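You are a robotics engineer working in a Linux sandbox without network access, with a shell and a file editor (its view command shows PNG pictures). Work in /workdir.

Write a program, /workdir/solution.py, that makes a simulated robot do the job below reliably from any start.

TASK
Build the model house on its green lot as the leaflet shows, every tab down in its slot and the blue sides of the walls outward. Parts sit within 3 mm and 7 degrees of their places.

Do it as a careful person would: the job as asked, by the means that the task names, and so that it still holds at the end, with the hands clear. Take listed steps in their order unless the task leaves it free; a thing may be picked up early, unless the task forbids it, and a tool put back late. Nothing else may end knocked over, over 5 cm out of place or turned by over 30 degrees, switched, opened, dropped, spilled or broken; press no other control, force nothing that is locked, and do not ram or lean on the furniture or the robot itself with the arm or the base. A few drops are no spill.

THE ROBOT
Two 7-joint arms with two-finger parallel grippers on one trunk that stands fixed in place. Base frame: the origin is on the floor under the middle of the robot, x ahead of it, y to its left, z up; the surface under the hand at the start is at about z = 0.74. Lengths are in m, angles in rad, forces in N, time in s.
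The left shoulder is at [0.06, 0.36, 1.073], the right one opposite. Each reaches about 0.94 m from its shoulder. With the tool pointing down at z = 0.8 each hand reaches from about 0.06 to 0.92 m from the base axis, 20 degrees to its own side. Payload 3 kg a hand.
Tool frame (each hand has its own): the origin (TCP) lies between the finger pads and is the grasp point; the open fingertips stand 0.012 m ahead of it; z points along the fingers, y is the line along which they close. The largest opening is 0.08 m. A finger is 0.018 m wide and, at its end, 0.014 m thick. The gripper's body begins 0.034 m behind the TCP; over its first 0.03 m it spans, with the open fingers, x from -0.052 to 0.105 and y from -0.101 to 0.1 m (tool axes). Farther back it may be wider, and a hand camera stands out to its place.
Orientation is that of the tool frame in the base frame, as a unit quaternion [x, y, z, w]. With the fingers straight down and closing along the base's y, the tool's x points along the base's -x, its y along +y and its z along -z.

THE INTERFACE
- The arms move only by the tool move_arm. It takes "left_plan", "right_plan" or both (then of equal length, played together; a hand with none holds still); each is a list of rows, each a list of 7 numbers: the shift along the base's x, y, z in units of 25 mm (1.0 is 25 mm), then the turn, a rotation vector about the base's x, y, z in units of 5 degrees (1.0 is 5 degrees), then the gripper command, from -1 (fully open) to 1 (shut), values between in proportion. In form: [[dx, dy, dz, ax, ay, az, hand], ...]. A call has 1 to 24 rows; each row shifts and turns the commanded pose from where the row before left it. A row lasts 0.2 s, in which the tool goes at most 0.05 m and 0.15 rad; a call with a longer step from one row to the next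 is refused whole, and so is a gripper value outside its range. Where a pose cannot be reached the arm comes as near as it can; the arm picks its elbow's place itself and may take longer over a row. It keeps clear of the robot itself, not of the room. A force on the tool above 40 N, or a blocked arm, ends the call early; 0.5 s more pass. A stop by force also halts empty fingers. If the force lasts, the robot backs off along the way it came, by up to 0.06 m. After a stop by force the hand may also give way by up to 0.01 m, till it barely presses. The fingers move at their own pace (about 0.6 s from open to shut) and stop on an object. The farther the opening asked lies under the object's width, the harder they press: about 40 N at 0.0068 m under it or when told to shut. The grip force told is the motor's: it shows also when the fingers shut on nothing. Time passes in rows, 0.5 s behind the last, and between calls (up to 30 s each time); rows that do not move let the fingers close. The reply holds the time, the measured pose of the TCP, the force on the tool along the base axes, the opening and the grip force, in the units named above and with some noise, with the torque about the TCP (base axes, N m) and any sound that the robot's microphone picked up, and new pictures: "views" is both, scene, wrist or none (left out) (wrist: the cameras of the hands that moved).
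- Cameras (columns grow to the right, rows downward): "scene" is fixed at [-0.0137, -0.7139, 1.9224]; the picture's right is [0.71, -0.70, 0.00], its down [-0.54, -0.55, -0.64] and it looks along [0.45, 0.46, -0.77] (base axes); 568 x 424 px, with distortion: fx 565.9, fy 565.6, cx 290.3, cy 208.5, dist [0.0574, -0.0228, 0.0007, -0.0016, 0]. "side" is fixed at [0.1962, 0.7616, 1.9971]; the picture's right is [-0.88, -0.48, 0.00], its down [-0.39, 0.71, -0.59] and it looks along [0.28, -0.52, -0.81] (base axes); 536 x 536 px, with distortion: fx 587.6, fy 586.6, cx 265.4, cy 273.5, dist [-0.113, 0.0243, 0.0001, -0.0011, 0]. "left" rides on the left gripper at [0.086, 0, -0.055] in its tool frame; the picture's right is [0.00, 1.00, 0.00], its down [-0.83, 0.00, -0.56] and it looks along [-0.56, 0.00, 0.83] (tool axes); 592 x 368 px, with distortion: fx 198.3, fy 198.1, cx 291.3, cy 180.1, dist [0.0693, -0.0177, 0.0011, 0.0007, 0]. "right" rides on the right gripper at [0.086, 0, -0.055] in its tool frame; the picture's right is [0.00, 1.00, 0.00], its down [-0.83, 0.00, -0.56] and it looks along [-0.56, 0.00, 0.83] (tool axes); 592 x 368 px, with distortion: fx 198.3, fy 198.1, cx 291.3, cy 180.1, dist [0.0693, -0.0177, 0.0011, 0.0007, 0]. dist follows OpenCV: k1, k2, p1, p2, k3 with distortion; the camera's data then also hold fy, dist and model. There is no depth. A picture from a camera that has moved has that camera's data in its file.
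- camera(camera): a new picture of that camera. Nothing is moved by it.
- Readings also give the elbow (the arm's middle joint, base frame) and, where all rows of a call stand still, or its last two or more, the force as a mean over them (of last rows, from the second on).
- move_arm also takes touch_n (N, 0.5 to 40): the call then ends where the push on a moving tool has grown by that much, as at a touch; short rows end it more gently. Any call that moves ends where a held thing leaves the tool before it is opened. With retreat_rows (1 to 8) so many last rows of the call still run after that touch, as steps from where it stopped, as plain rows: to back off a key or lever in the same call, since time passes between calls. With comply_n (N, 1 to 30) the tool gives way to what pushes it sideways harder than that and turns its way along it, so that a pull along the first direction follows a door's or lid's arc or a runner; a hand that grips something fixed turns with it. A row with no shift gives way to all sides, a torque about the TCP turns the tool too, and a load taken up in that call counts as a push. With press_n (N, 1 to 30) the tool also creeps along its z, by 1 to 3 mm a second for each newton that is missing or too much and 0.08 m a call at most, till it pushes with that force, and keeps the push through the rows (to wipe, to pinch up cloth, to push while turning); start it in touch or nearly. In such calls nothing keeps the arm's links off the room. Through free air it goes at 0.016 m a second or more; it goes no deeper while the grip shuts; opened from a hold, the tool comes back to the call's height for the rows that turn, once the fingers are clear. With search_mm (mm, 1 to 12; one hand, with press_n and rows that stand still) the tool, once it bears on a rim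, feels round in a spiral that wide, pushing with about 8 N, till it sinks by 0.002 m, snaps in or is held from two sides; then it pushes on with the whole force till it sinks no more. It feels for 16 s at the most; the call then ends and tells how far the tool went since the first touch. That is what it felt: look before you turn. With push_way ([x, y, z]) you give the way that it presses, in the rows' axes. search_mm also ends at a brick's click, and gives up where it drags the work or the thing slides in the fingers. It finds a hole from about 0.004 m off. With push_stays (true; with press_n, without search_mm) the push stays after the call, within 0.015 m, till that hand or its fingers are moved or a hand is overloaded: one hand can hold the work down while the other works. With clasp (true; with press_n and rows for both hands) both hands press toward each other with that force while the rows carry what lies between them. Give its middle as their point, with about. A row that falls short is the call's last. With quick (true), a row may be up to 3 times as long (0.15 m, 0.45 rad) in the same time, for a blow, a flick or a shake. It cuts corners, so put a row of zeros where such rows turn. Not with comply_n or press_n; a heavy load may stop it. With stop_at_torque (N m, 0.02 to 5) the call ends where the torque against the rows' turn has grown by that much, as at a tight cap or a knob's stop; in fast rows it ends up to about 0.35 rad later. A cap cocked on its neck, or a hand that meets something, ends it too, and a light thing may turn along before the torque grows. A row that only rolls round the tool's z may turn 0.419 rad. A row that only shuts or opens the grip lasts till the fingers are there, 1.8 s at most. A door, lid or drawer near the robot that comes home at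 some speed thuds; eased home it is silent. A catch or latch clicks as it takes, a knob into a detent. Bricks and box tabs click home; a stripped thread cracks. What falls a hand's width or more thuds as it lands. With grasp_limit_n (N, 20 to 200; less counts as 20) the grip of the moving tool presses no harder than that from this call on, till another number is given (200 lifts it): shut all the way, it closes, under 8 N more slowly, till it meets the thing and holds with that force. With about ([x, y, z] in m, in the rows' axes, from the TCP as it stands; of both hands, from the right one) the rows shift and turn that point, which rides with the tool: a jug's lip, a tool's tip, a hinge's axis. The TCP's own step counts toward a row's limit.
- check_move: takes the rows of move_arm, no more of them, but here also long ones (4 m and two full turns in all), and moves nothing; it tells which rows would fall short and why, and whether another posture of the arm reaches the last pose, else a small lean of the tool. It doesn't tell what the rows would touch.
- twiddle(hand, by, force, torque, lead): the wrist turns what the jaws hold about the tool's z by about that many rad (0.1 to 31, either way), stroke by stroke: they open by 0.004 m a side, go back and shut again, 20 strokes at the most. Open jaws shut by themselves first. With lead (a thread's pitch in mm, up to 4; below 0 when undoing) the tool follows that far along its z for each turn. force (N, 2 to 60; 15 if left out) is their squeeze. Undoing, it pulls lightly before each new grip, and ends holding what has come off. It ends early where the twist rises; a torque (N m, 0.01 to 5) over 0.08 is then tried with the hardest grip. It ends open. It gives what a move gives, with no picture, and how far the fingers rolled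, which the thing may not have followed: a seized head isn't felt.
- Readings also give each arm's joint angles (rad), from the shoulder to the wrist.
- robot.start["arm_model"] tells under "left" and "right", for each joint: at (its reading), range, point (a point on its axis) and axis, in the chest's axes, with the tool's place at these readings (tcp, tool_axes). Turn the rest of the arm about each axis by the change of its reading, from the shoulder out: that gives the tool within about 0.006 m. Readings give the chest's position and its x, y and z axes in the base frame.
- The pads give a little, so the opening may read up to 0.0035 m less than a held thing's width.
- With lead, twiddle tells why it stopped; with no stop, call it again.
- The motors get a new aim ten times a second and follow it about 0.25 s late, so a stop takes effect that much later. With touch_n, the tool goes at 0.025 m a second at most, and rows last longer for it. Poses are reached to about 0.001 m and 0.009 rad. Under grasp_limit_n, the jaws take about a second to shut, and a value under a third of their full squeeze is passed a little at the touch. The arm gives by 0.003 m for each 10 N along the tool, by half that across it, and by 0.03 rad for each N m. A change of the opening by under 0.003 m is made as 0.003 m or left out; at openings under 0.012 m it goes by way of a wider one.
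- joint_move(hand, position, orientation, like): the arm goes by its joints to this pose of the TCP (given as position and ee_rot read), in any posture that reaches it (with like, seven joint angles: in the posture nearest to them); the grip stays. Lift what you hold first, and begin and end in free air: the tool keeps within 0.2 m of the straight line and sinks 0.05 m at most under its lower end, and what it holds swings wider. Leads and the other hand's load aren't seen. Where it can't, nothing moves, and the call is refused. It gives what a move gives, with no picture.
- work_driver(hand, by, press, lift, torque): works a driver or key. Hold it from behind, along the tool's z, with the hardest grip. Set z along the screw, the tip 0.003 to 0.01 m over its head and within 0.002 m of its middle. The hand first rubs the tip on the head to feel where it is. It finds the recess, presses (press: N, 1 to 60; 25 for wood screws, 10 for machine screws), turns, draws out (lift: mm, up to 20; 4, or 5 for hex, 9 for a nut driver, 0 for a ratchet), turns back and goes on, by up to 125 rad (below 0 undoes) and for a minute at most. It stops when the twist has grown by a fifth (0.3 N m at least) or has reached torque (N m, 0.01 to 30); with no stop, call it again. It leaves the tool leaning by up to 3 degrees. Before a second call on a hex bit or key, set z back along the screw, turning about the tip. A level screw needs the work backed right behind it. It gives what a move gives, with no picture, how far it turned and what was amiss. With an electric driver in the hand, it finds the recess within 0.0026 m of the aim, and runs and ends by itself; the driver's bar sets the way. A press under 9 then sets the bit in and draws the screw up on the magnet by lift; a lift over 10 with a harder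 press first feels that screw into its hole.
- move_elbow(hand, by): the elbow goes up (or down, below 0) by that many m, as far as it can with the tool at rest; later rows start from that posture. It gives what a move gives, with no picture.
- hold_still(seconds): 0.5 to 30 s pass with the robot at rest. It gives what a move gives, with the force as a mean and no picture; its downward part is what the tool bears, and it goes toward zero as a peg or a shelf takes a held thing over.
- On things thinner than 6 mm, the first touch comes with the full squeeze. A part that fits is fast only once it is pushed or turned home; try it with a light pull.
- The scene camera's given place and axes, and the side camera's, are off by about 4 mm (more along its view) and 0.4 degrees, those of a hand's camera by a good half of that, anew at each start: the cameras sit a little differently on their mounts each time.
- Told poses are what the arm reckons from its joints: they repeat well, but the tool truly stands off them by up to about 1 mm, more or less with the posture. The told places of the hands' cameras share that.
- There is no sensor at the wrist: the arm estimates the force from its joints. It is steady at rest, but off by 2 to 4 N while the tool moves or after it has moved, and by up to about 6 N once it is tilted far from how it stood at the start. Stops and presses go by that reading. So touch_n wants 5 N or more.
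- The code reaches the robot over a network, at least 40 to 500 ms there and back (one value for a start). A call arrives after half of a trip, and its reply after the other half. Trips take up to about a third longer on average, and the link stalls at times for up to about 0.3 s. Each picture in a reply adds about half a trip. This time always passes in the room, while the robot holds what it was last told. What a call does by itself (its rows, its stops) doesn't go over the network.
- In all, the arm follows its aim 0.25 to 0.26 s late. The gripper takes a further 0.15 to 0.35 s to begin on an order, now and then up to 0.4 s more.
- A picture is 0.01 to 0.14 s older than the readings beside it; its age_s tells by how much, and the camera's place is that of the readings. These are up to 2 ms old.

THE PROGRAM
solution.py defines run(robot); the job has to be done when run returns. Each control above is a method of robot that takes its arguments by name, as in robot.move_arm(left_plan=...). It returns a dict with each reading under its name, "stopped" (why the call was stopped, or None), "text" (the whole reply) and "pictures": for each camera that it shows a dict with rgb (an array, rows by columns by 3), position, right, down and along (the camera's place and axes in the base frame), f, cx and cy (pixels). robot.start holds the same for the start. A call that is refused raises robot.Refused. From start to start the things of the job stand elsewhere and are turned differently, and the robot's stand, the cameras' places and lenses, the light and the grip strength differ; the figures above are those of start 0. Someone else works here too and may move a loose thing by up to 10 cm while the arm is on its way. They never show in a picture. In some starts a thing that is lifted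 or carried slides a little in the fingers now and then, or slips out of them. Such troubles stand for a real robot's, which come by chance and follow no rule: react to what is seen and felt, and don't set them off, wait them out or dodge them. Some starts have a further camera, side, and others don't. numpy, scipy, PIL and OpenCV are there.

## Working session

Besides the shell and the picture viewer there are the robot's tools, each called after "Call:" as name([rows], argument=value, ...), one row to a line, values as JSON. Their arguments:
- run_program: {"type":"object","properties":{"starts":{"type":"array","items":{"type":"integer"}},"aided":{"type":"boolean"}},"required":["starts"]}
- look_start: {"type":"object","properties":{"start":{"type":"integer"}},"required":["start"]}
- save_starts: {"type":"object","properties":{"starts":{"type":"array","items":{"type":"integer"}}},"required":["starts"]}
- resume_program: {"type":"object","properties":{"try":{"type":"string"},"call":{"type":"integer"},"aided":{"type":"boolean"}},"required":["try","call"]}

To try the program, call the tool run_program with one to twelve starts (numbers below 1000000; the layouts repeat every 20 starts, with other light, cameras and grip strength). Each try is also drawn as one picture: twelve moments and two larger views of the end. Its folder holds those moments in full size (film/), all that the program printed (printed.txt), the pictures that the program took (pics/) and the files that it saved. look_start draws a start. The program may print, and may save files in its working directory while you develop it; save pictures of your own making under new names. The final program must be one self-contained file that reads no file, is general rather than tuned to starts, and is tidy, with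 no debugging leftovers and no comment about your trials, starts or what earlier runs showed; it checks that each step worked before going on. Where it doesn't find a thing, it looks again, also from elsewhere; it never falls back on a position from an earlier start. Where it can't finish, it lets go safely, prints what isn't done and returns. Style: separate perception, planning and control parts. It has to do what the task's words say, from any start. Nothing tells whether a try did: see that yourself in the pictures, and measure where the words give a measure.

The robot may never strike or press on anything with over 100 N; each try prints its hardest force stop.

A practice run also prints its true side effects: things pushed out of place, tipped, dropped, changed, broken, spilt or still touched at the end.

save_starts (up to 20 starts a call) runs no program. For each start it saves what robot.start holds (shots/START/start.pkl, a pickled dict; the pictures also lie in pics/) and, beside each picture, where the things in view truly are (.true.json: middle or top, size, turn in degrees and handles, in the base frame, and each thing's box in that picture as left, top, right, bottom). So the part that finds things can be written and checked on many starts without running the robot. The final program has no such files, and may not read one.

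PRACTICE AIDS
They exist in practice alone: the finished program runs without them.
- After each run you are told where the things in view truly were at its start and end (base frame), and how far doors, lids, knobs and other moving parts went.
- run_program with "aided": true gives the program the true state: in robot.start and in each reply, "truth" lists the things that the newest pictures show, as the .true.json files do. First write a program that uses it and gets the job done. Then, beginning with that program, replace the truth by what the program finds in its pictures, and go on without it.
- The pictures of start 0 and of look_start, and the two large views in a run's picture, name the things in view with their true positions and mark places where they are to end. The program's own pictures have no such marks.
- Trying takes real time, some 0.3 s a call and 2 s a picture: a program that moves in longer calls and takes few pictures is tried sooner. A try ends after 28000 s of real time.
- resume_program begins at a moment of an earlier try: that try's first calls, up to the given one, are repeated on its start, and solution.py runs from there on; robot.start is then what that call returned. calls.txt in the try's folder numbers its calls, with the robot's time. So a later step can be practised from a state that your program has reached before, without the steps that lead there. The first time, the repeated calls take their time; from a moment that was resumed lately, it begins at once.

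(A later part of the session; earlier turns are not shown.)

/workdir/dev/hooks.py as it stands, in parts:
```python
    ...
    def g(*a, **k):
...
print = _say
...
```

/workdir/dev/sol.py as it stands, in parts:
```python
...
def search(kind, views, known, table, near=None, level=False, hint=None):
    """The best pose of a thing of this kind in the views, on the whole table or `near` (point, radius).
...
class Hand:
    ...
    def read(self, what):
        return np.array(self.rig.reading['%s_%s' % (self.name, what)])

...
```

View /workdir/runs/016_start102/film.png

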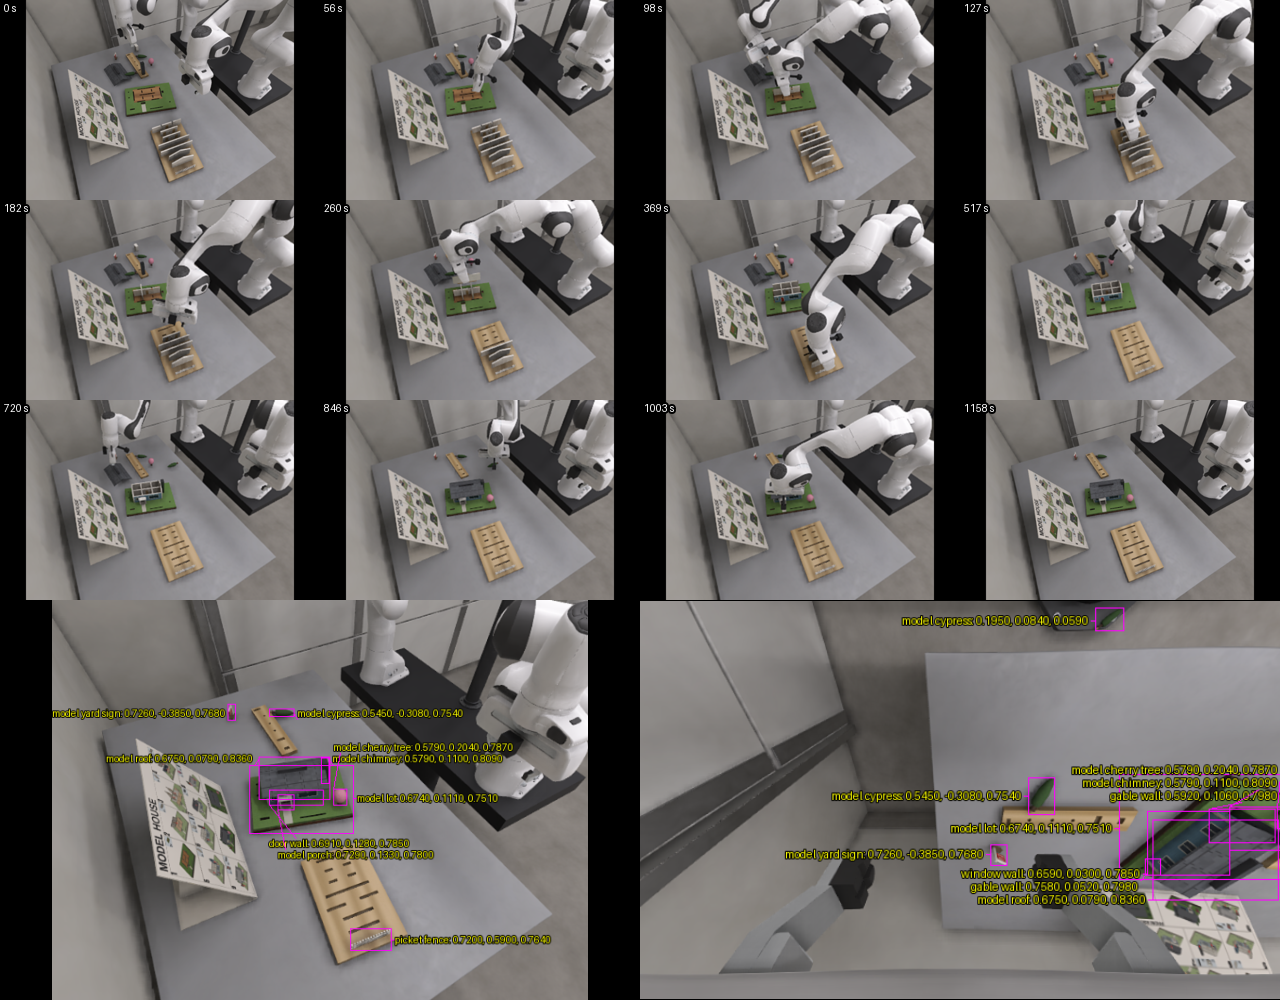

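```bash
cd /workdir && python - <<'E'
import glob,re
for f in sorted(glob.glob('runs/01[0-6]*/log.txt')):
    L=open(f).read().split('\n'); g=None
    for i,l in enumerate(L):
        if re.search(r' pick (left|right)',l): g=l.split(' pick ')[1]
        if 'pick_up cypress' in l:
            out=[]
            for m in L[i+1:]:
                if ' install ' in m or 'pick_up' in m or ' mend' in m: break
                if ' take w' in m: out.append(re.search(r'w[\d.]+',m).group())
                if 'hand_over' in m: out.append('HO')
                if 'put_down' in m: out.append('PD')
                if 'fit_in_hand' in m and len([o for o in out if o[0]=='['])<2: out.append(re.search(r'in tool (\[.*?\] \[.*?\])',m).group(1))
                if 'SAY' in m: out.append(m.split('setback:')[-1])
            z=float(re.findall(r'-?[\d.]+',g.split('g[')[1])[2])
            if z>58 or any('the' in o for o in out): print(f[5:-8].replace('_start','/'),g,*out)
E
```

```text
011/0 right tilt4 g[ 2.   3.5 36. ] o35 w24.8 HO [ 0.5 -0.1 -0.4] [ 0.   0.2 -0.2] w21.8 [-0.4 -0.1 -0.2] [ 0.2 -0.2  0.1] PD  the cypress cannot be made out in the fingers
011/0 right tilt15 g[-0.3  1.  67.9] o39 w22.4 [0. 0. 0.] [0. 0. 0.] [0. 0. 0.] [0. 0. 0.] PD  the cypress cannot be made out in the fingers
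011/0 right tilt15 g[-0.3  1.  67.9] o39 w21.8 [ 0.6 -0.4  1.4] [ 0.3 -1.6  0.1] [-0.2  0.1  0.6] [-0.2 -0.3 -0.1] PD  the cypress cannot be made out in the fingers
011/0 right tilt15 g[-0.3  1.  67.9] o39 w21.8 [0. 0. 0.] [0. 0. 0.] [0. 0. 0.] [0. 0. 0.] PD  the cypress cannot be made out in the fingers
011/0 right tilt12 g[-0.5  0.9 67.9] o39 w22.1 [0. 0. 0.] [0. 0. 0.] [0. 0. 0.] [0. 0. 0.] PD  the cypress cannot be made out in the fingers
011/0 right tilt15 g[-0.7  0.7 67.9] o39 w22.1 [0. 0. 0.] [0. 0. 0.] [0. 0. 0.] [0. 0. 0.] PD  the cypress cannot be made out in the fingers
011/0 right tilt15 g[-0.9  0.5 67.9] o39 w21.8 [0. 0. 0.] [0. 0. 0.] [0. 0. 0.] [0. 0. 0.] PD  the cypress cannot be made out in the fingers
011/0 right tilt15 g[-0.9  0.5 67.9] o39 w21.8 [0. 0. 0.] [0. 0. 0.] [0. 0. 0.] [0. 0. 0.] PD  the cypress cannot be made out in the fingers
011/0 right tilt15 g[-1.   0.3 67.9] o39 w21.8 [0. 0. 0.] [0. 0. 0.] [0. 0. 0.] [0. 0. 0.] PD  the cypress cannot be made out in the fingers
011/0 right tilt15 g[-1.   0.  67.9] o39 w21.8 [0. 0. 0.] [0. 0. 0.] [0. 0. 0.] [0. 0. 0.] PD  the cypress cannot be made out in the fingers
011/0 right tilt30 g[ 6.7  1.8 32. ] o35 w24.8 HO  the left hand has no clear way
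011/15 right tilt4 g[-3.9 -1.  36. ] o35 w24.5 PD  there is no room to take the cypress
011/15 right tilt4 g[-3.9 -1.  36. ] o35 w24.5 PD  there is no room to take the cypress
011/15 right tilt4 g[-3.9 -1.  36. ] o35 w24.7 PD  there is no room to take the cypress
011/15 right tilt4 g[-3.9 -1.  36. ] o35 w24.5 PD  there is no room to take the cypress
011/15 right tilt4 g[-3.9 -1.  36. ] o35 w24.5 PD  there is no room to take the cypress
011/15 right tilt4 g[-3.9 -1.  36. ] o35 w24.5 PD  there is no room to take the cypress
011/15 right tilt4 g[-3.9 -1.  36. ] o35 w24.5 PD  there is no room to take the cypress
011/15 right tilt4 g[-3.9 -1.  36. ] o35 w24.5 PD  there is no room to take the cypress
011/15 right tilt4 g[-3.9 -1.  36. ] o35 w24.5 PD  there is no room to take the cypress
011/15 right tilt4 g[-3.9 -1.  36. ] o35 w24.7 PD  there is no room to take the cypress
011/15 right tilt4 g[-3.9 -1.  36. ] o35 w24.5 PD  there is no room to take the cypress  652  1449  140 SAY stopped: there is no room to take the cypress  654  1454  140 SAY not done: cypress, cypress, sign, fence
011/3 right tilt8 g[ 6.9  4.  26. ] o35 w24.9 HO [ 1.  -0.1 -1.8] [0.1 0.6 0. ] w24.4 [-0.4 -0.  -0.3] [ 0.2  0.2 -0. ]  the cypress or the lot has shifted
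011/6 left tilt31 g[ 6.9 -0.  60. ] o35 w24.1 [0.  0.6 0.3] [-0.3 -0.7  0.1] [ 6.  -0.5 16. ] [ 0.1 18.3 -0.1]  the cypress or the lot has shifted
012/13 right tilt11 g[-8.  0. 26.] o35 w24.5 HO [-7.3 -0.1  4.6] [ 0. -2. -0.]  the cypress has shifted in the fingers
012/5 right tilt7 g[-7.5  2.  33.9] o42 w24.9 HO [ 0.6  0.1 -0.7] [-0.  -0.5 -0. ] w20.7 [ 0.5  0.1 -0.3] [-0.   0.5 -0. ]  the cypress or the lot has shifted
012/6 right tilt11 g[-8.  0. 44.] o35 w24.9 HO [-0.4  0.1 -1.2] [-0.  -0.4 -0.1] w21.4  the cypress slipped out of the fingers
014/17 right tilt15 g[ 1.   3.7 45. ] o35 w24.9 HO [-0.6 -0.3 -0.9] [ 0.1  0.1 -0.2] w24.9 HO  the right hand did not get where it was sent
014/17 right tilt15 g[ 0.   3.9 27. ] o35 w24.9 HO [ 0.9 -0.2 -0.8] [ 0.1 -0.4 -0.6] w20.4  the left hand has no clear way
014/28 left tilt30 g[-2.4  9.  67.4] o34 w22.1 [ 0.5 -0.2  0.4] [0.1 0.2 0.2] [-0.2  0.1 -0.3] [-0.  -0.5 -0.1]
014/32 right tilt3 g[ 2.8  2.8 26. ] o35 w24.6 HO [ 0.  -0.1 -0.5] [ 0.  -0.2  0.3] w24.2  the right hand did not get where it was sent
014/39 right tilt18 g[ 0.  0. 26.] o35  the fingers met something on their way to the cypress
014/39 right tilt4 g[ 7.6  7.6 36. ] o42 w25.0 HO [-0.8  0.1 -0.5] [ 0.2 -0.6 -0.3] w23.0 [ 0.  -1.   0.2] [ 0.8 -0.1  0.2]  the cypress is not seen to be seated
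015/44 right tilt53 g[ 6.4  1.7 78.6] o37 w17.7 [ 0.4  0.6 -0.2] [-0.3  0.1  0.7] [0.1 0.5 0.7] [-0.3 -0.1  0.1]
015/56 right tilt8 g[-2.8  2.8 36.5] o35 w24.8 HO [ 0.7 -0.2 -0.9] [ 0.1 -0.4 -0.2] w20.5 [-0.6  0.2 -0.1] [-0.1 -0.  -0. ]  the cypress or the lot has shifted
015/57 right tilt15 g[ 1.   3.7 37. ] o35 w24.8 HO [ 1.1  0.1 -0.5] [-0.1  0.4  0.1] w19.9 [-0.2  0.   3. ] [-0.   0.7  0. ]  the cypress slipped out of the fingers
016/102 right tilt45 g[ 0.   7.6 77.6] o30  the fingers did not close on the cypress
016/103 right tilt8 g[ 1.   3.8 25.5] o35 w24.8 HO [ 2.8  0.2 -3.5] [ -0.2 -33.7  -0.1]  the cypress has shifted in the fingers
016/105 right tilt10 g[ 4.   6.9 45. ] o35 w24.6 HO [-0.5  0.2 -0.7] [ 0.1 -0.   0.4]  the fingers did not close on the cypress
016/116 right tilt16 g[ 1.   3.7 37. ] o35 w24.8 HO [-0.   0.2  0.1] [-0.2  0.5  0.2] w20.7 [0.2 0.3 0.1] [-0.2 -0.  -0. ]  the cypress is not seen to be seated
016/117 right tilt8 g[ 2.   3.4 36.5] o35 w25.0 HO [ 0.3  0.1 -0.3] [ 0.  -0.1  0.3] w21.5 [-0.   0.1 -0.1] [-0.   0.1  0.1]  the cypress does not go in as it is held
```

```bash
cd /workdir && sed -n '/^class Relief/,/def fit_in_hand/p' src/c_perception.py
```

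```text
class Relief:
    """The height of the known things over the table, seen from straight above."""
    CELL, ABOVE = 3 * MM, 60.0

    def __init__(self, things, table):
        self.table, self.corner = table, np.array([0.1, 1.0])
        camera = shift(self.corner, table.height + self.ABOVE) @ turn(EX, np.pi)
        canvas = Canvas((self.ABOVE / self.CELL, np.zeros(2)), np.zeros((670, 400), np.uint8),
                        np.full((670, 400), 1 / self.ABOVE))
        self.heights = camera[2, 3] - 1 / canvas.draw(things, camera).nearness

    def at(self, points):
        cells = ((points[..., :2] - self.corner) * (1, -1) / self.CELL + 0.5).astype(int)
        return self.heights[np.clip(cells[..., 1], 0, 669), np.clip(cells[..., 0], 0, 399)]

    def rest(self, kind, poses):
        """The poses lowered or raised until they touch."""
        points = kind.body.wire[::len(kind.body.wire) // 100 + 1] @ poses[:, :3, :3].transpose(0, 2, 1)
        points += poses[:, None, :3, 3]
        poses = poses.copy()
        poses[:, 2, 3] += (self.at(points) - points[..., 2]).max(1)
        return poses


def lowest(kind, poses):
    return (poses[..., 2, :3] @ kind.body.corners.T).min(-1) + poses[..., 2, 3]


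def unexplained_spots(kind, views, table, count, near=None):
    """The places (x, y) that show most of this kind's colours where no known thing accounts for them."""
    cell = 6 * MM
    low, high = table.low, table.high
    if near is not None:
        low, high = np.maximum(low, near[0][:2] - near[1]), np.minimum(high, near[0][:2] + near[1])
    if (high - low < 2 * cell).any():
        return []
    grid = table.grid(low, high, cell)
    paints = np.flatnonzero(np.bincount(kind.skin.paint) > 0.15 * len(kind.skin.paint))
    strength = np.zeros(grid.shape[:2], np.float32)
    for height in (6, 20, 35, 55, 75, 100):
        total, seen = 0, 1
        for view in views:
            local = apply(inverse(view.camera).astype(np.float32), grid + np.float32(height * MM) * EZ)
            gains, in_sight = zip(*[view.evidence(local, paint) for paint in paints])
            total, seen = total + np.max(gains, 0), seen + in_sight[0]
        strength = np.maximum(strength, total / seen - 0.5)
    strength = cv2.GaussianBlur(strength.astype(np.float32), (0, 0), 0.35 * kind.body.radius / cell)
    spots = []
    while len(spots) < count and strength.max() > 0.02:
        spots.append(grid[np.unravel_index(strength.argmax(), strength.shape)][:2].astype(float))
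        strength[np.linalg.norm(grid[..., :2] - spots[-1], axis=2) < 0.9 * kind.body.radius] = 0
    return spots


def scatter(poses, middle, shifts, turns, rng):
    """The poses with random shifts and random turns about the given middle, of these spreads."""
    turned = poses.copy()
    turned[:, :3, :3] = Rotation.from_rotvec(rng.normal(size=(len(poses), 3)) * turns).as_matrix() @ poses[:, :3, :3]
    turned[:, :3, 3] += (poses[:, :3, :3] - turned[:, :3, :3]) @ middle + rng.normal(size=(len(poses), 3)) * shifts
    return turned


def distinct(kind, poses, scores, count, apart):
    """The best poses that do not just repeat one another."""
    probes = np.c_[kind.body.middle + np.vstack([np.eye(3), -np.eye(3)]) * 0.7 * kind.body.radius, np.ones(6)].T
    if kind.is_round:
        probes = probes[:, [2, 5]]
    order = np.argsort(-scores)[:50 * count]
    marks = (poses[order] @ probes)[:, :3]
    alive, chosen = np.ones(len(order), bool), []
    while alive.any() and len(chosen) < count:
        chosen.append(order[alive.argmax()])
        for twin in kind.twins[:2]:
            alive &= np.linalg.norm(marks - (poses[chosen[-1]] @ twin @ probes)[:3], axis=1).max(1) > apart
    return poses[chosen]


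def climb(kind, poses, views, table, level, rng):
    """Improve guesses by colour alone, trying ever smaller random changes on ever fewer of them."""
    radius, middle = kind.body.radius, kind.body.middle
    poses = distinct(kind, poses, colour_scores(kind, poses, views, 100)[0], 24, 0.5 * radius)
    for size, count, samples in ((0.2, 24, 100), (0.15, 16, 150), (0.1, 12, 200), (0.08, 8, 300), (0.05, 6, 400),
                                 (0.035, 5, 500), (0.025, 4, 600), (0.015, 4, 800)):
        poses, brood = poses[:count], 600 // count // (1 + samples // 400)
        tilting = (np.arange(brood * len(poses)) % 2)[:, None] * (not level)
        spread = np.where(np.arange(brood * len(poses)) % brood, size, 0)[:, None] * np.where(EZ, tilting, 1)
        turns = 1.3 * spread[:, :1] * np.where(EZ, 1, tilting)
        tries = scatter(np.repeat(poses, brood, 0), middle, spread * radius, turns, rng)
        if not level:
            tries[:, 2, 3] += np.maximum(0, np.minimum(table.height, np.repeat(lowest(kind, poses), brood))
                                         - lowest(kind, tries))
        scores = colour_scores(kind, tries, views, samples)[0].reshape(len(poses), brood)
        best = scores.argmax(1) + brood * np.arange(len(poses))
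        poses = distinct(kind, tries[best], scores.max(1), count, 0.15 * radius)
    return poses


def level_freedom(thing, reach=5):
    return Freedom(shift(thing.middle), (reach, reach, 0.15), (0.04, 0.04, reach))


def loose_freedom(thing):
    return Freedom(shift(thing.middle), 4, 8)


def held_freedom(kind, tool):
    return Freedom(tool, (2, 0.5, 2), (2, 3, 2) if kind.is_round else (0.5, 3, 0.5))


def slot_freedom(at):
    return Freedom(at, (0.7, 0.7, 2), (1, 1.5, 1))


def view_freedom():
    return Freedom(np.eye(4), 1.2, 0.25)


def nearest_rest(kind, rest, at):
    """The orientation nearest to that of a pose in which the thing lies on the same side as in `rest`."""
    downs = kind.twins[:, :3, :3] @ -rest[2, :3]
    return bring(at[:3, :3] @ downs[(downs @ -at[2, :3]).argmax()], -EZ) @ pose(at[:3, :3])


def rested_pose(thing, table):
    """The nearest pose in which the thing could rest on the bare table."""
    kind = thing.kind
    rested = min((nearest_rest(kind, rest, thing.pose) for rest in kind.rests), key=lambda at: angle_between(at, thing.pose))
    rested[:3, 3] = thing.middle - apply(rested, kind.body.middle)
    rested[2, 3] += table.height - lowest(kind, rested)
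    return rested


def polish(kind, guess, views, table, level=False):
    """Fit a guess to the edges; returns the thing so posed and how well it fits."""
    thing = Thing(kind, guess)
    adjust({thing: level_freedom(thing) if level else loose_freedom(thing)}, views)
    fit = judge(thing, views)
    rested = Thing(kind, rested_pose(thing, table))
    if not level and angle_between(rested.pose, thing.pose) < 14 * DEG and abs(rested.middle - thing.middle)[2] < 6 * MM:
        adjust({rested: level_freedom(rested)}, views, (3, 2, 2))
        rested_fit = judge(rested, views)
        rested_fit.score += 0.08 * abs(rested_fit.score)
        if rested_fit.score > fit.score:
            return rested, rested_fit
    return thing, fit


def best_of(candidates):
    return max(candidates, key=lambda pair: pair[1].score)


def favoured(candidate, factor):
    candidate[1].score *= factor
    return candidate


def turn_over(thing, fit, views, table, level=False):
    """Of a fitted thing and the same turned end for end, the one that fits best."""
    candidates, middle = [(thing, fit)], thing.kind.body.middle
    for axis in np.eye(3)[2 if level else 0:]:
        if len(thing.kind.twins) == 1 or axis[0]:
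            flipped = thing.pose @ shift(middle) @ turn(axis, np.pi) @ shift(-middle)
            candidates.append(polish(thing.kind, flipped, views, table, level))
    return best_of(candidates)


def is_convincing(thing, fit, table, rivalled):
    """Whether a fit needs no further search: it is clear, and has beaten a rival unless the thing rests as things do."""
    return fit.good and fit.edges > 0.65 and (rivalled or angle_between(rested_pose(thing, table), thing.pose) < 2 * DEG)


def search(kind, views, known, table, near=None, level=False, hint=None):
    """The best pose of a thing of this kind in the views, on the whole table or `near` (point, radius).

    Returns the thing and its fit, or None. A `level` thing stands upright on the table; a `hint`
    is the pose in which it was last seen.
    """
    rng, found = np.random.default_rng(len(views)), []
    for view in views:
        view.expect(known)
    berths = np.array([host.pose @ at @ flip for host in known for name, at in host.kind.berths
                       if name == kind.name for flip in HALF_TURN])
    if hint is not None:
        found.append(polish(kind, hint, views, table, level))
        kept = [at for at in berths if distance_between(at, hint) < 4 * MM
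                and angle_between(nearest_twin(kind, at, hint), hint) < 8 * DEG]
        found.append(favoured(polish(kind, kept[0], views, table, True), 1.3) if kept
                     else turn_over(*found[0], views, table, level))
    if len(berths):
        found += [favoured(polish(kind, guess, views, table, True), 1.1)
                  for guess in distinct(kind, berths, colour_scores(kind, berths, views, None)[0], 2, 5 * MM)]
    radius, middle, relief = kind.body.radius, kind.body.middle, Relief([] if level else known, table)
    turns = np.array([spin @ rest for rest in kind.rests[:1 if level else None] for spin in ANY_TURN])
    for tried, spot in enumerate(unexplained_spots(kind, views, table, 4 if near else 9, near)):
        if found and is_convincing(*best_of(found), table, tried):
            break
        poses = np.repeat(turns, 900 // len(turns), 0)
        if not level:
            poses = np.vstack([poses, scatter(poses[::2], middle, 0, 0.6, rng)])
        poses[:, :3, 3] = np.r_[spot, 0] - poses[:, :3, :3] @ middle
        poses = relief.rest(kind, scatter(poses, middle, 0.2 * radius * (1 - EZ), 0.1 * EZ, rng))
        best = best_of(polish(kind, guess, views, table, level) for guess in climb(kind, poses, views, table, level, rng))
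        found.append(turn_over(*best, views, table, level))
    return best_of(found) if found else None


def find_stand(views, table):
    """The leaflet's stand: it faces the robot from the far side of the table."""
    for view in views:
        view.expect([])
    poses = np.array([flat_pose(x, y, table.height, yaw * DEG) for x in np.arange(0.9, 1.25, 0.025)
                      for y in np.arange(-0.4, 0.41, 0.05) for yaw in range(-30, 31, 10)])
    guesses = climb(SHEET_FOOT, poses, views, table, True, np.random.default_rng(0))
    return best_of(polish(STAND, guess, views, table, True) for guess in guesses)[0].pose


class World:
    """What is believed to stand where."""

    def __init__(self):
        self.table = Table()
        self.stand, self.lot, self.rack, self.strip = [Thing(kind) for kind in (STAND, LOT, RACK, STRIP)]
        self.parts = [Thing(kind) for kind, _, _ in LEAFLET_STEPS]

    @property
    def bases(self):
        return [self.lot, self.rack, self.strip]

    def known(self, *left_out):
        return [thing for thing in [self.stand, *self.bases, *self.parts]
                if thing.pose is not None and thing not in left_out]

    def riders(self, base, within=4 * MM):
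        """The parts that stand in the slots of a base."""
        if base.pose is None:
            return []
        return [part for part in self.parts if part.pose is not None and any(
            name == part.kind.name and distance_between(base.pose @ at, part.pose) < within
            for name, at in base.kind.berths)]

    def move(self, thing, to):
        for rider in self.riders(thing):
            rider.pose = to @ inverse(thing.pose) @ rider.pose
        thing.pose = to

    def forget(self, thing):
        """Give up the place of a part; a base keeps its own till it is found, for the sake of its riders."""
        if thing not in self.bases:
            thing.pose = None

    def find(self, thing, views, near=None, margin=0):
        """Search the views for the thing; take over the best pose if it fits well, and `margin` times better than before.

        Returns whether it does, and where the best pose lies (None if nothing looks like the thing).
        """
        known = self.known(thing, *self.riders(thing))
        found = search(thing.kind, views, known, self.table, near, thing in self.bases, thing.pose)
        if found is None:
            return False, None
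        best, fit = self.fit_loaded(thing, found[0].pose, views, known) if thing in self.bases else found
        unmistakable = thing is self.lot and thing.pose is None and fit.plausible and fit.colour > 2
        sure = unmistakable or fit.good and (not margin or fit.score > margin * judge(thing, views).score)
        if sure:
            self.move(thing, best.pose)
        return sure, best.middle

    def fit_loaded(self, base, at, views, known):
        """Fit a base with the parts that stand in it: they hide much of it, and tell which end is which."""
        if base.pose is not None:
            cargo = [(rider.kind, inverse(base.pose) @ rider.pose) for rider in self.riders(base)]
            at = min(at @ HALF_TURN, key=lambda T: angle_between(T, base.pose))
        else:
            cargo = list(zip(RACK_ORDER, RACK_SLOTS)) if base is self.rack else []
            at = max(at @ base.kind.twins, key=lambda T: sum(
                colour_scores(kind, (T @ slot)[None], views, None)[0][0] for kind, slot in cargo))
        for view in views:
            view.expect(known + [Thing(kind, at @ slot) for kind, slot in cargo])
        return polish(base.kind, at, views, self.table, True)

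    def fill_rack(self):
        """Until each is looked at, the walls are taken to stand in the rack as the kit is packed."""
        waiting = list(self.parts)
        for kind, slot in zip(RACK_ORDER, RACK_SLOTS):
            waiting.pop([part.kind for part in waiting].index(kind)).pose = self.rack.pose @ slot

    def absent(self, views, *left_out):
        """The known things whose colours are missing where the views should show them."""
        for view in views:
            view.expect(self.known())
        absent = []
        for thing in self.known(self.stand, *left_out):
            skin, expected, met = thing.kind.skin, 0, 0
            for view in views:
                relative = inverse(view.camera) @ thing.pose
                local = apply(relative, skin.point)
                index = view.index(view.pixels(local))
                area = np.maximum(-dot(local, skin.normal @ relative[:3, :3].T), 0) / np.maximum(local[:, 2], 0.02) ** 3
                area *= view.inland.take(index) & (np.abs(view.backdrop.nearness.take(index) * local[:, 2] - 1) < 0.015)
                area *= (local[:, 2] > 0.04) * view.focal ** 2 * skin.area / len(local)
                expected += area.sum()
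                met += area @ (COLOUR_ODDS[skin.paint, view.code.take(index)] > 0)
            if expected > 80 and met < 0.55 * expected:
                absent.append(thing)
        return absent

    def review(self, views, *left_out):
        """Find again whatever loose thing is no longer where it was."""
        left_out = [*left_out, *self.riders(self.lot)]
        for thing in self.absent(views, *left_out):
            if thing in self.bases or thing in self.absent(views, *left_out):
                self.find(thing, views, (thing.middle, 0.15), margin=2)

    def calibrate(self, views):
        """Fit the lot and the cameras' true places on their mounts together."""
        for view in views:
            view.expect(self.known(self.lot))
        adjust({self.lot: Freedom(self.lot.pose, (5, 5, 2), (0.1, 0.1, 3))}, views, (5, 4, 3, 2, 2),
               {view: Freedom(np.eye(4), 0.3, 0.08) for view in views},
               {view.eye: Freedom(np.eye(4), (2, 2, 4), 0.35) for view in views})
        rise = self.lot.pose[2, 3] - LOT_HEIGHT - self.table.height
        self.table.height += rise
        for thing in self.known(self.lot):
            thing.pose = shift(0, 0, rise) @ thing.pose

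    def confirm(self, part, view):
        """Whether a close view shows everything as it is believed to be; it trims the part's pose."""
        view.expect(self.known(part))
        trimmed = Thing(part.kind, part.pose)
        adjust({trimmed: Freedom(shift(part.middle), (1.2, 1.2, 0.5), (0.7, 0.7, 1.5))}, [view], (5, 4, 3, 2))
        if not judge(trimmed, [view]).good:
            return False
        part.pose = trimmed.pose
        return True

    def best_fit(self, kind, guesses, freedom, views, doubt):
        """Fit each guess within its freedom; one that ends far from the first must do better by the share `doubt`.

        The first view sets the frame, the others may be a little off it. Returns the pose and its fit.
        """
        def fitted(guess):
            trial = Thing(kind, guess)
            adjust({trial: freedom(guess)}, views, (5, 4, 3, 2), {view: view_freedom() for view in views[1:]})
            fit = judge(trial, views)
            for view in views:
                view.slack = np.eye(4)
            return favoured((trial.pose, fit), 1 - doubt * min(misfit(trial, guesses[0]).worst / (6 * MM), 1))

        return best_of(map(fitted, guesses))

    def fit_in_hand(self, part, tool, views):
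```

```bash
cd /workdir/dev && cat scan.py; cat replay.py | head -50; sed -n '/^class Transfer/,/def pushers/p' ../src/d_planning.py
```

```text
"""scan.py a b [steps]: planning-only feasibility on the real layouts (0..19) and synthetic ones (>=20)"""
import os; os.environ['OMP_NUM_THREADS']=os.environ['OPENBLAS_NUM_THREADS']='1'
from t30 import *
def layout(seed):
    if seed<20: return world(seed,0)
    rng=np.random.default_rng(seed)
    while True:
        w=world(rng.integers(20),0); w.lot.pose=flat_pose(rng.uniform(.6,.725),rng.uniform(-.11,.13),w.lot.pose[2,3],(rng.choice([0,-90,180,180,90])+rng.uniform(-20,20))*DEG)
        if Obstacles(w.known(w.lot)).room([w.lot],.02)<.012: continue
        for p in w.parts:
            if p.kind in(SIGN,ROOF) or p.kind is CYPRESS and p.pose[2,2]<.5:
                for _ in range(200):
                    lo,hi={SIGN:((.4,-.58),(.88,-.06)),ROOF:((.72,-.49),(.9,-.14)),CYPRESS:((.42,-.57),(.75,-.05))}[p.kind]
                    T=turn(EZ,rng.uniform(0,7))@p.pose; T[:2,3]=rng.uniform(lo,hi)
                    if Obstacles(w.known(p)).room([Thing(p.kind,T)],.03)>=.015: p.pose=T; break
        return w
def at_step(seed,k):
    w=layout(seed)
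    for p,s in list(zip(w.parts,LEAFLET_STEPS))[:k]: p.pose=w.lot.pose@s[1]
    return w,w.parts[k]
def route(w,arm,p,a,b,o,grasp=None):
    other=arms[arm is arms[0]]
    return Router(arm,grasp is not None and Thing(p.kind,inverse(grasp)) or None,Obstacles(w.known(p if grasp is not None else None),w.table,other.parked),a,b,o).plan()
def test(w,k):
    p=w.parts[k]; d=seat_on_lot(w,p,LEAFLET_STEPS[k]); t=Transfer(w,arms,p,d,[]); pick=t.pick()
    if not pick:
        s=staging_ground(t); return 'S' if s and Transfer(w,arms,p,s,[]).pick() else 'NONE(%s%s)'%('' if s else 'noplace','shove' if t.shove() else '')
    arm,g,wd=pick.arm,pick.grasp,pick.width; out=''
    if not route(w,arm,p,arm.parking,backed(p.pose@g,BACK_OFF),(WIDEST,pick.opening)): out+='NOROUTE1'
    tool=shift(0,0,.014)@p.pose@g
    for relays in((False,True),(False,),()):
        place=t.place(arm,g,wd); h=not place and cheapest((t.handover(arm,g,wd,r) for r in relays),1)
        if not h: break
        if not route(w,arm,p,tool,h.giver_tool,(wd,wd),g): out+='NOROUTE2'
        tool=h.giver_tool@inverse(g)@h.grasp; arm,g,wd=arms[arm is arms[0]],h.grasp,h.width; out+='H'
    if not place: return out+'NOPLACE'
    p.pose=tool@inverse(g); a=Approach(w,p,place.seat,d)
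    if not np.isfinite(arm.strain(a.hover@g)): out+='HOVER'
    if not route(w,arm,p,tool,a.hover@g,(wd,wd),g): out+='NOROUTE3'
    p.pose=w.lot.pose@LEAFLET_STEPS[k][1]@shift(0,0,.003)
    if not plan_press(w,arms,p): out+='NOPRESS'
    return out+'L'*bool(a.leaning and p.kind is SIGN)+'%.0f'%place.cost
if __name__=='__main__':
  for seed in range(int(sys.argv[1]),int(sys.argv[2])):
    out=[]; t0=time.time()
    for k in (eval(sys.argv[3]) if len(sys.argv)>3 else range(15)):
        w,p=at_step(seed,k); out.append('%s:%s'%(p.kind.name[:3],test(w,k)))
    print(seed,w.lot.pose[:2,3],round(np.arctan2(w.lot.pose[1,0],w.lot.pose[0,0])/DEG),' '.join(out),'%.0fs'%(time.time()-t0),flush=True)
"""replay.py RUN: replays a recorded try through the current sources; use replay(run, stop_at) from scripts."""
import os,sys,pickle,types
os.environ['OMP_NUM_THREADS']=os.environ['OPENBLAS_NUM_THREADS']='1'
import cv2,numpy as np
class Stop(BaseException): pass
def records(run):
    f=open(f'/workdir/runs/{run}/rec.pkl','rb')
    while True:
        try: name,k,r=pickle.load(f)
        except EOFError: return
        r.setdefault('text','')
        for p in r["pictures"].values(): p["rgb"]=cv2.imdecode(p["rgb"],1)
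        yield name,k,r
class Fake:
    class Refused(Exception): pass
    def __init__(s,run,stop): s.it=records(run); s.start=next(s.it)[2]; s.n=0; s.stop=stop
    def __getattr__(s,name):
        def call(**k):
            s.n+=1
            if s.n>s.stop: raise Stop
            n,kk,r=next(s.it,(None,)*3)
            if n!=name or set(kk)!=set(k): print('DIVERGED at',s.n,n,name); raise Stop
            return r
        return call
def module(run,own=True):
    m=types.ModuleType('m'); src=open(f'/workdir/runs/{run}/solution.py').read() if own else open('/workdir/dev/sol.py').read()+open('/workdir/dev/hooks.py').read()
    exec(compile(src,f'/workdir/runs/{run}/solution.py' if own else 'sol','exec'),m.__dict__); return m
def replay(m,run,stop=10**9,log=None):
    try: m.run(Fake(run,stop),log or open(os.devnull,'w'))
    except Stop: pass
    return m._S.builder
if __name__=='__main__':
    replay(module(sys.argv[1],len(sys.argv)<3),sys.argv[1],log=sys.stdout)
class Transfer:
    """Plans how one part gets from where it is to a destination: in one hand, or handed to the other."""

    def __init__(self, world, arms, part, destination, failed_grasps):
        self.world, self.arms, self.part, self.destination = world, arms, part, destination
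        self.scene = Obstacles(world.known(part), world.table)
        self.scenes = {arm: Obstacles(world.known(part), world.table, other.parked) for arm, other in zip(arms, arms[::-1])}
        self.relief = Relief(world.known(part), world.table)
        self.relief.heights = cv2.erode(self.relief.heights, np.ones((3, 3), np.uint8))
        self.grasps, self.rooms_at_seats = grasps_of(part.kind).unlike(failed_grasps), {}
        for name in ('seat_costs', 'can_pick', 'best_place', 'offers'):
            setattr(self, name, lru_cache(None)(getattr(self, name)))

    def rough_costs(self, arm, at, grasps):
        """What speaks against each grasp with the part at this pose, by the quick tests alone."""
        tools = at @ grasps.poses
        costs = np.where(tools[:, 2, 2] < -0.4, 3.4 * (1 + tools[:, 2, 2]), np.inf)
        live = np.flatnonzero(np.isfinite(costs))
        costs[live] += arm.strain(tools[live])
        live = np.flatnonzero(np.isfinite(costs))
        points = grasps.probes(tools[live], live)
        costs[live[(points[..., 2] < self.relief.at(points) - 0.5 * MM).any(1)]] = np.inf
        return costs

    def seat_costs(self, arm, grasps):
        """The same for each seat of the destination, where the hand's camera should see the part."""
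        eyes = (grasps.poses @ CAMERA_ON_TOOL)[:, :3, 3] - self.part.kind.body.middle
        return np.array([self.rough_costs(arm, seat, grasps) + cost
                         + 6 * self.destination.blindness[(eyes @ (SIGHT_LINES @ seat[:3, :3]).T).argmax(1)]
                         for seat, cost in zip(self.destination.seats, self.destination.costs)])

    def way_room(self, arm, tool, opening, aside, leeway=0):
        """The room for the hand at a tool pose, on its way back from there, and shifted aside; or None."""
        least = 6 * MM
        for at in (tool, backed(tool, 0.015), backed(tool, BACK_OFF), shift(aside) @ tool):
            if not np.isfinite(arm.strain(at)):
                return None
            least = min(least, self.scenes[arm].room(arm.shape(at, opening), enough=-leeway))
            if least < -leeway:
                return None
        return least

    def can_pick(self, arm, n):
        tool = self.part.pose @ self.grasps.poses[n]
        plans = []
        for opening in openings_of(self.part.kind, n):
            room = self.way_room(arm, tool, opening, 0.03 * EZ)
            if room is not None:
                slack = (opening - self.grasps.widths[n]) / 2
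                plans.append(SimpleNamespace(arm=arm, grasp=self.grasps.poses[n], width=self.grasps.widths[n],
                                             opening=opening, cost=tightness(min(room, slack))))
        return cheapest(plans, 2)

    def can_place(self, arm, k, n):
        place = self.placing(arm, k, self.grasps.poses[n], self.grasps.widths[n])
        return place if place and openings_of(self.part.kind, n) else None

    def best_place(self, arm, n):
        return cheapest((self.can_place(arm, k, n) for k, in in_order(self.seat_costs(arm, self.grasps)[:, n], 24)), 1)

    def placing(self, arm, k, grasp, width, leeway=0):
        seat, opening = self.destination.seats[k], np.clip(width + 9 * MM, 14 * MM, WIDEST)
        case = arm, opening, leeway, np.rint(seat @ grasp * 1e4).astype(int).tobytes()
        if case not in self.rooms_at_seats:
            self.rooms_at_seats[case] = self.way_room(arm, seat @ grasp, opening, self.destination.lead_in, leeway)
        room = self.rooms_at_seats[case]
        return None if room is None else SimpleNamespace(seat=seat, index=k, opening=opening, cost=tightness(room))

    def direct(self):
        """A grasp with which one hand can both take the part and put it in its place."""
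        picks = np.array([self.rough_costs(arm, self.part.pose, self.grasps) for arm in self.arms]) + self.grasps.costs
        costs = picks[:, None] + np.array([self.seat_costs(arm, self.grasps) for arm in self.arms])

        def plans():
            for a, k, n in in_order(costs, 40000):
                pick = self.can_pick(self.arms[a], n)
                place = pick and self.can_place(self.arms[a], k, n)
                if place:
                    yield SimpleNamespace(pick=pick, cost=costs[a, k, n] + pick.cost + place.cost)

        return cheapest(plans(), 30)

    def by_handover(self, relay=False):
        """A grasp with which one hand can take the part and pass it to the other."""
        costs = np.array([self.rough_costs(arm, self.part.pose, self.grasps) for arm in self.arms]) + self.grasps.costs

        def plans():
            tried = [[], []]
            for a, n in in_order(costs, 3000):
                grasp = self.grasps.poses[n]
                pick = is_novel(grasp, tried[a], 6 if relay else 16) and self.can_pick(self.arms[a], n)
                if pick:
                    tried[a].append(grasp)
                    passing = self.handover(self.arms[a], grasp, pick.width, relay)
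                    if passing:
                        yield SimpleNamespace(pick=pick, cost=costs[a, n] + pick.cost + passing.cost + 2.5)

        return cheapest(plans(), 2 if relay else 4)

    def pick(self):
        plans = [self.direct()]
        if not plans[0] or plans[0].cost > 7:
            plans.append(self.by_handover())
        plan = cheapest(plans, 2) or self.by_handover(relay=True)
        return plan and plan.pick

    def place(self, arm, grasp, width):
        """The seat to which this arm can bring the part, held as it is."""
        twins = self.destination.twins
        costs = self.seat_costs(arm, Grasps(twins @ grasp, [width] * len(twins), [0] * len(twins)))

        def plans():
            for k, n in in_order(costs, 600):
                place = self.placing(arm, k, twins[n] @ grasp, width, LEEWAY)
                if place:
                    place.seat, place.cost = place.seat @ twins[n], place.cost + costs[k, n]
                    yield place

        return cheapest(plans(), 8)

    def handover(self, giver, grasp, width, relay=False):
        """Where the giver holds the part out, and how the other hand takes it: to place it, or in a relay to pass it back."""
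        taker = next(arm for arm in self.arms if arm is not giver)
        relative = inverse(grasp) @ self.grasps.poses
        costs = self.grasps.costs + 0.8 * (relative[:, 2, 2] - 0.1) ** 2
        if not relay:
            costs += self.seat_costs(taker, self.grasps).min(0)
        live = np.flatnonzero(np.isfinite(costs))
        points = self.grasps.probes(relative[live], live)
        for piece in gripper(np.eye(4), width):
            distances = piece.kind.body.distance(apply(inverse(piece.pose), points.reshape(-1, 3)))
            costs[live[(distances.reshape(points.shape[:2]) < 3 * MM).any(1)]] = np.inf
        release = min(width + 9 * MM, WIDEST)
        holding = Obstacles(gripper(np.eye(4), width) + gripper(np.eye(4), release)[:2]
                            + gripper(shift(0, 0, -0.02), release) + gripper(shift(0, 0, -BACK_OFF), release))

        def plans():
            tried, useful = [], (n for n, in in_order(costs) if relay or self.best_place(taker, n))
            for n in itertools.islice(useful, 800):
                taking, taken_width = self.grasps.poses[n], self.grasps.widths[n]
                for opening in openings_of(self.part.kind, n)[:1] if is_novel(taking, tried, 16) else ():
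                    room = min(holding.room(gripper(backed(relative[n], back), opening), 8 * MM)
                               for back in (0, 0.02, BACK_OFF)) - 2 * MM
                    if room < 0:
                        continue
                    tried.append(taking)
                    sequel = self.handover(taker, taking, taken_width) if relay else self.best_place(taker, n)
                    meeting = sequel and self.meeting(giver, taker, relative[n], inverse(grasp), max(opening, release))
                    if meeting:
                        yield SimpleNamespace(giver_tool=meeting.tool, grasp=taking, width=taken_width, opening=opening,
                                              release=release, cost=costs[n] + tightness(room) + sequel.cost + meeting.cost)

        return cheapest(plans(), 2 if relay else 4)

    def aloft_costs(self, arm, tools):
        """What speaks against holding the tool in these poses in free air, and the arm's spine in each."""
        costs = arm.strain(tools) + np.where(np.isfinite(arm.strain(backed(tools, BACK_OFF))), 0, np.inf)
        spines = arm.spine(tools)
        low = (spines[..., 2] - arm.BALL_RADII < self.relief.at(spines) + 0.025).any(1)
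        return np.where(low | (tools[:, 2, 2] > 0.2), np.inf, costs), spines

    def offers(self, giver):
        """The poses in which a hand can hold something out, low over the table: tools, costs and spines."""
        spots = np.array([(x, y, self.world.table.height + z) for x in (0.4, 0.5, 0.6)
                          for y in (-0.24, -0.12, 0, 0.12, 0.24) for z in (0.11, 0.15, 0.2, 0.27)])
        tools = np.vstack([shift(spot) @ MEETING_TURNS for spot in spots])
        costs, spines = self.aloft_costs(giver, tools)
        costs += 10 * (tools[:, 2, 3] + self.relief.at(tools[:, :3, 3]) - 2 * self.world.table.height - 0.11)
        return [array[costs < 4] for array in (tools, costs, spines)]

    def meeting(self, giver, taker, relative, load, opening):
        """A pose for the giver's tool in which both arms are at ease."""
        tools, costs, spines = self.offers(giver)
        takers_costs, takers_spines = self.aloft_costs(taker, tools @ relative)
        apart = np.linalg.norm(spines[:, 3:, None] - takers_spines[:, None, 4:], axis=3).min((1, 2))
        costs = np.where(apart > 0.17, costs + takers_costs, np.inf)
        for k, in in_order(costs, 40):
            tool, taking = tools[k], tools[k] @ relative
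            movers = [*giver.shape(tool, opening), *taker.shape(taking, opening), Thing(self.part.kind, tool @ load)]
            if self.scene.room(movers, 0.02, 0.02) >= 0.02 and all(
                    arms_clear(giver.shape(backed(tool, a), opening), taker.shape(backed(taking, b), opening))
                    for a, b in ((0, 0), (BACK_OFF, 0), (0, BACK_OFF))):
                return SimpleNamespace(tool=tool, cost=costs[k])
        return None

    def shove(self):
        """How the fingertips can push a part that is hemmed in or too far away to where it is easier to take."""
        part, table, others = self.part, self.world.table, Obstacles(self.world.known(self.part))
        least = min(others.room([Thing(part.kind, shift(2 * MM * EZ) @ part.pose)]), 0) - 0.5 * MM

        def ease(at):
            return 2 * np.log1p(max(np.isfinite(self.rough_costs(arm, at, self.grasps)).sum() for arm in self.arms))

        strokes = np.array([length * spin[:3, 0] for length in (0.03, 0.06, 0.1) for spin in ANY_TURN])
        gains = np.array([ease(shift(stroke) @ part.pose) for stroke in strokes]) - ease(part.pose)
        costs = np.where(gains > 0.2, 10 * np.linalg.norm(strokes, axis=1) - gains, np.inf)

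        def plans():
            for k, in in_order(costs):
                slid = between(part.pose, shift(strokes[k]) @ part.pose, 0.01, 1)
                if table.inset(apply(slid[-1], part.kind.body.middle)) > min(0.1, table.inset(part.middle)) and all(
                        others.room([Thing(part.kind, shift(2 * MM * EZ) @ at)]) >= least for at in slid):
                    plan = cheapest(self.pushers(strokes[k]), 12)
                    if plan:
                        plan.cost += costs[k]
                        yield plan

        return cheapest(plans(), 6)

    def pushers(self, stroke):
```

```bash
cd /workdir/dev && sed -i "s|return out+'L'\*bool(a.leaning and p.kind is SIGN)+'%.0f'%place.cost|return out+'L'*bool(a.leaning and p.kind is SIGN)+'%.0f'%place.cost+('[z%.0f y%.0f t%.0f]'%(g[2,3]*1e3,np.linalg.norm(g[:2,3])*1e3,np.arccos(-g[2,2])/DEG) if p.kind is CYPRESS else '')|" scan.py && (python scan.py 0 10 "[11,12]" > /tmp/a.txt 2>&1 & python scan.py 10 20 "[11,12]" > /tmp/b.txt 2>&1; wait; cat /tmp/a.txt /tmp/b.txt)
```

```text
0 [0.57 0.07] 12 cyp:H2[z58 y1 t15] cyp:H2[z58 y1 t15] 9s
1 [0.68 0.  ] -81 cyp:H1[z58 y0 t0] cyp:2[z44 y8 t45] 7s
2 [0.67 0.11] 162 cyp:4[z75 y9 t60] cyp:H2[z62 y0 t8] 4s
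3 [0.56 0.05] 152 cyp:H0[z70 y0 t0] cyp:H2[z58 y1 t8] 8s
4 [0.62 0.04] -176 cyp:2[z79 y7 t38] cyp:H1[z62 y0 t0] 4s
5 [0.68 0.02] 169 cyp:HH2[z58 y1 t8] cyp:H2[z62 y0 t15] 10s
6 [ 0.69 -0.1 ] -90 cyp:3[z49 y9 t60] cyp:H1[z62 y0 t0] 6s
7 [0.62 0.12] -177 cyp:H1[z58 y0 t0] cyp:H1[z66 y1 t15] 6s
8 [ 0.69 -0.04] -93 cyp:H0[z58 y1 t8] cyp:3[z41 y9 t60] 6s
9 [ 0.66 -0.01] 176 cyp:H2[z66 y2 t23] cyp:H2[z62 y0 t15] 6s
10 [ 0.6  -0.03] 1 cyp:H1[z58 y1 t8] cyp:H3[z58 y1 t15] 9s
11 [0.7  0.08] 10 cyp:4[z41 y9 t60] cyp:H2[z58 y1 t8] 6s
12 [0.71 0.  ] -87 cyp:H0[z58 y1 t8] cyp:H2[z58 y2 t23] 11s
13 [0.57 0.06] 178 cyp:2[z78 y8 t45] cyp:H0[z74 y1 t8] 5s
14 [0.7  0.05] -97 cyp:H0[z58 y1 t8] cyp:3[z41 y9 t60] 4s
15 [ 0.59 -0.04] -16 cyp:NONE(shove) cyp:H0[z74 y1 t8] 12s
16 [0.71 0.06] -179 cyp:H3[z66 y2 t22] cyp:H2[z74 y2 t22] 5s
17 [0.68 0.01] 174 cyp:H2[z66 y2 t23] cyp:H1[z70 y2 t15] 5s
18 [ 0.65 -0.  ] -89 cyp:H0[z62 y0 t0] cyp:3[z41 y9 t60] 7s
19 [ 0.62 -0.08] -166 cyp:H2[z66 y2 t22] cyp:HH1[z66 y1 t8] 8s
```

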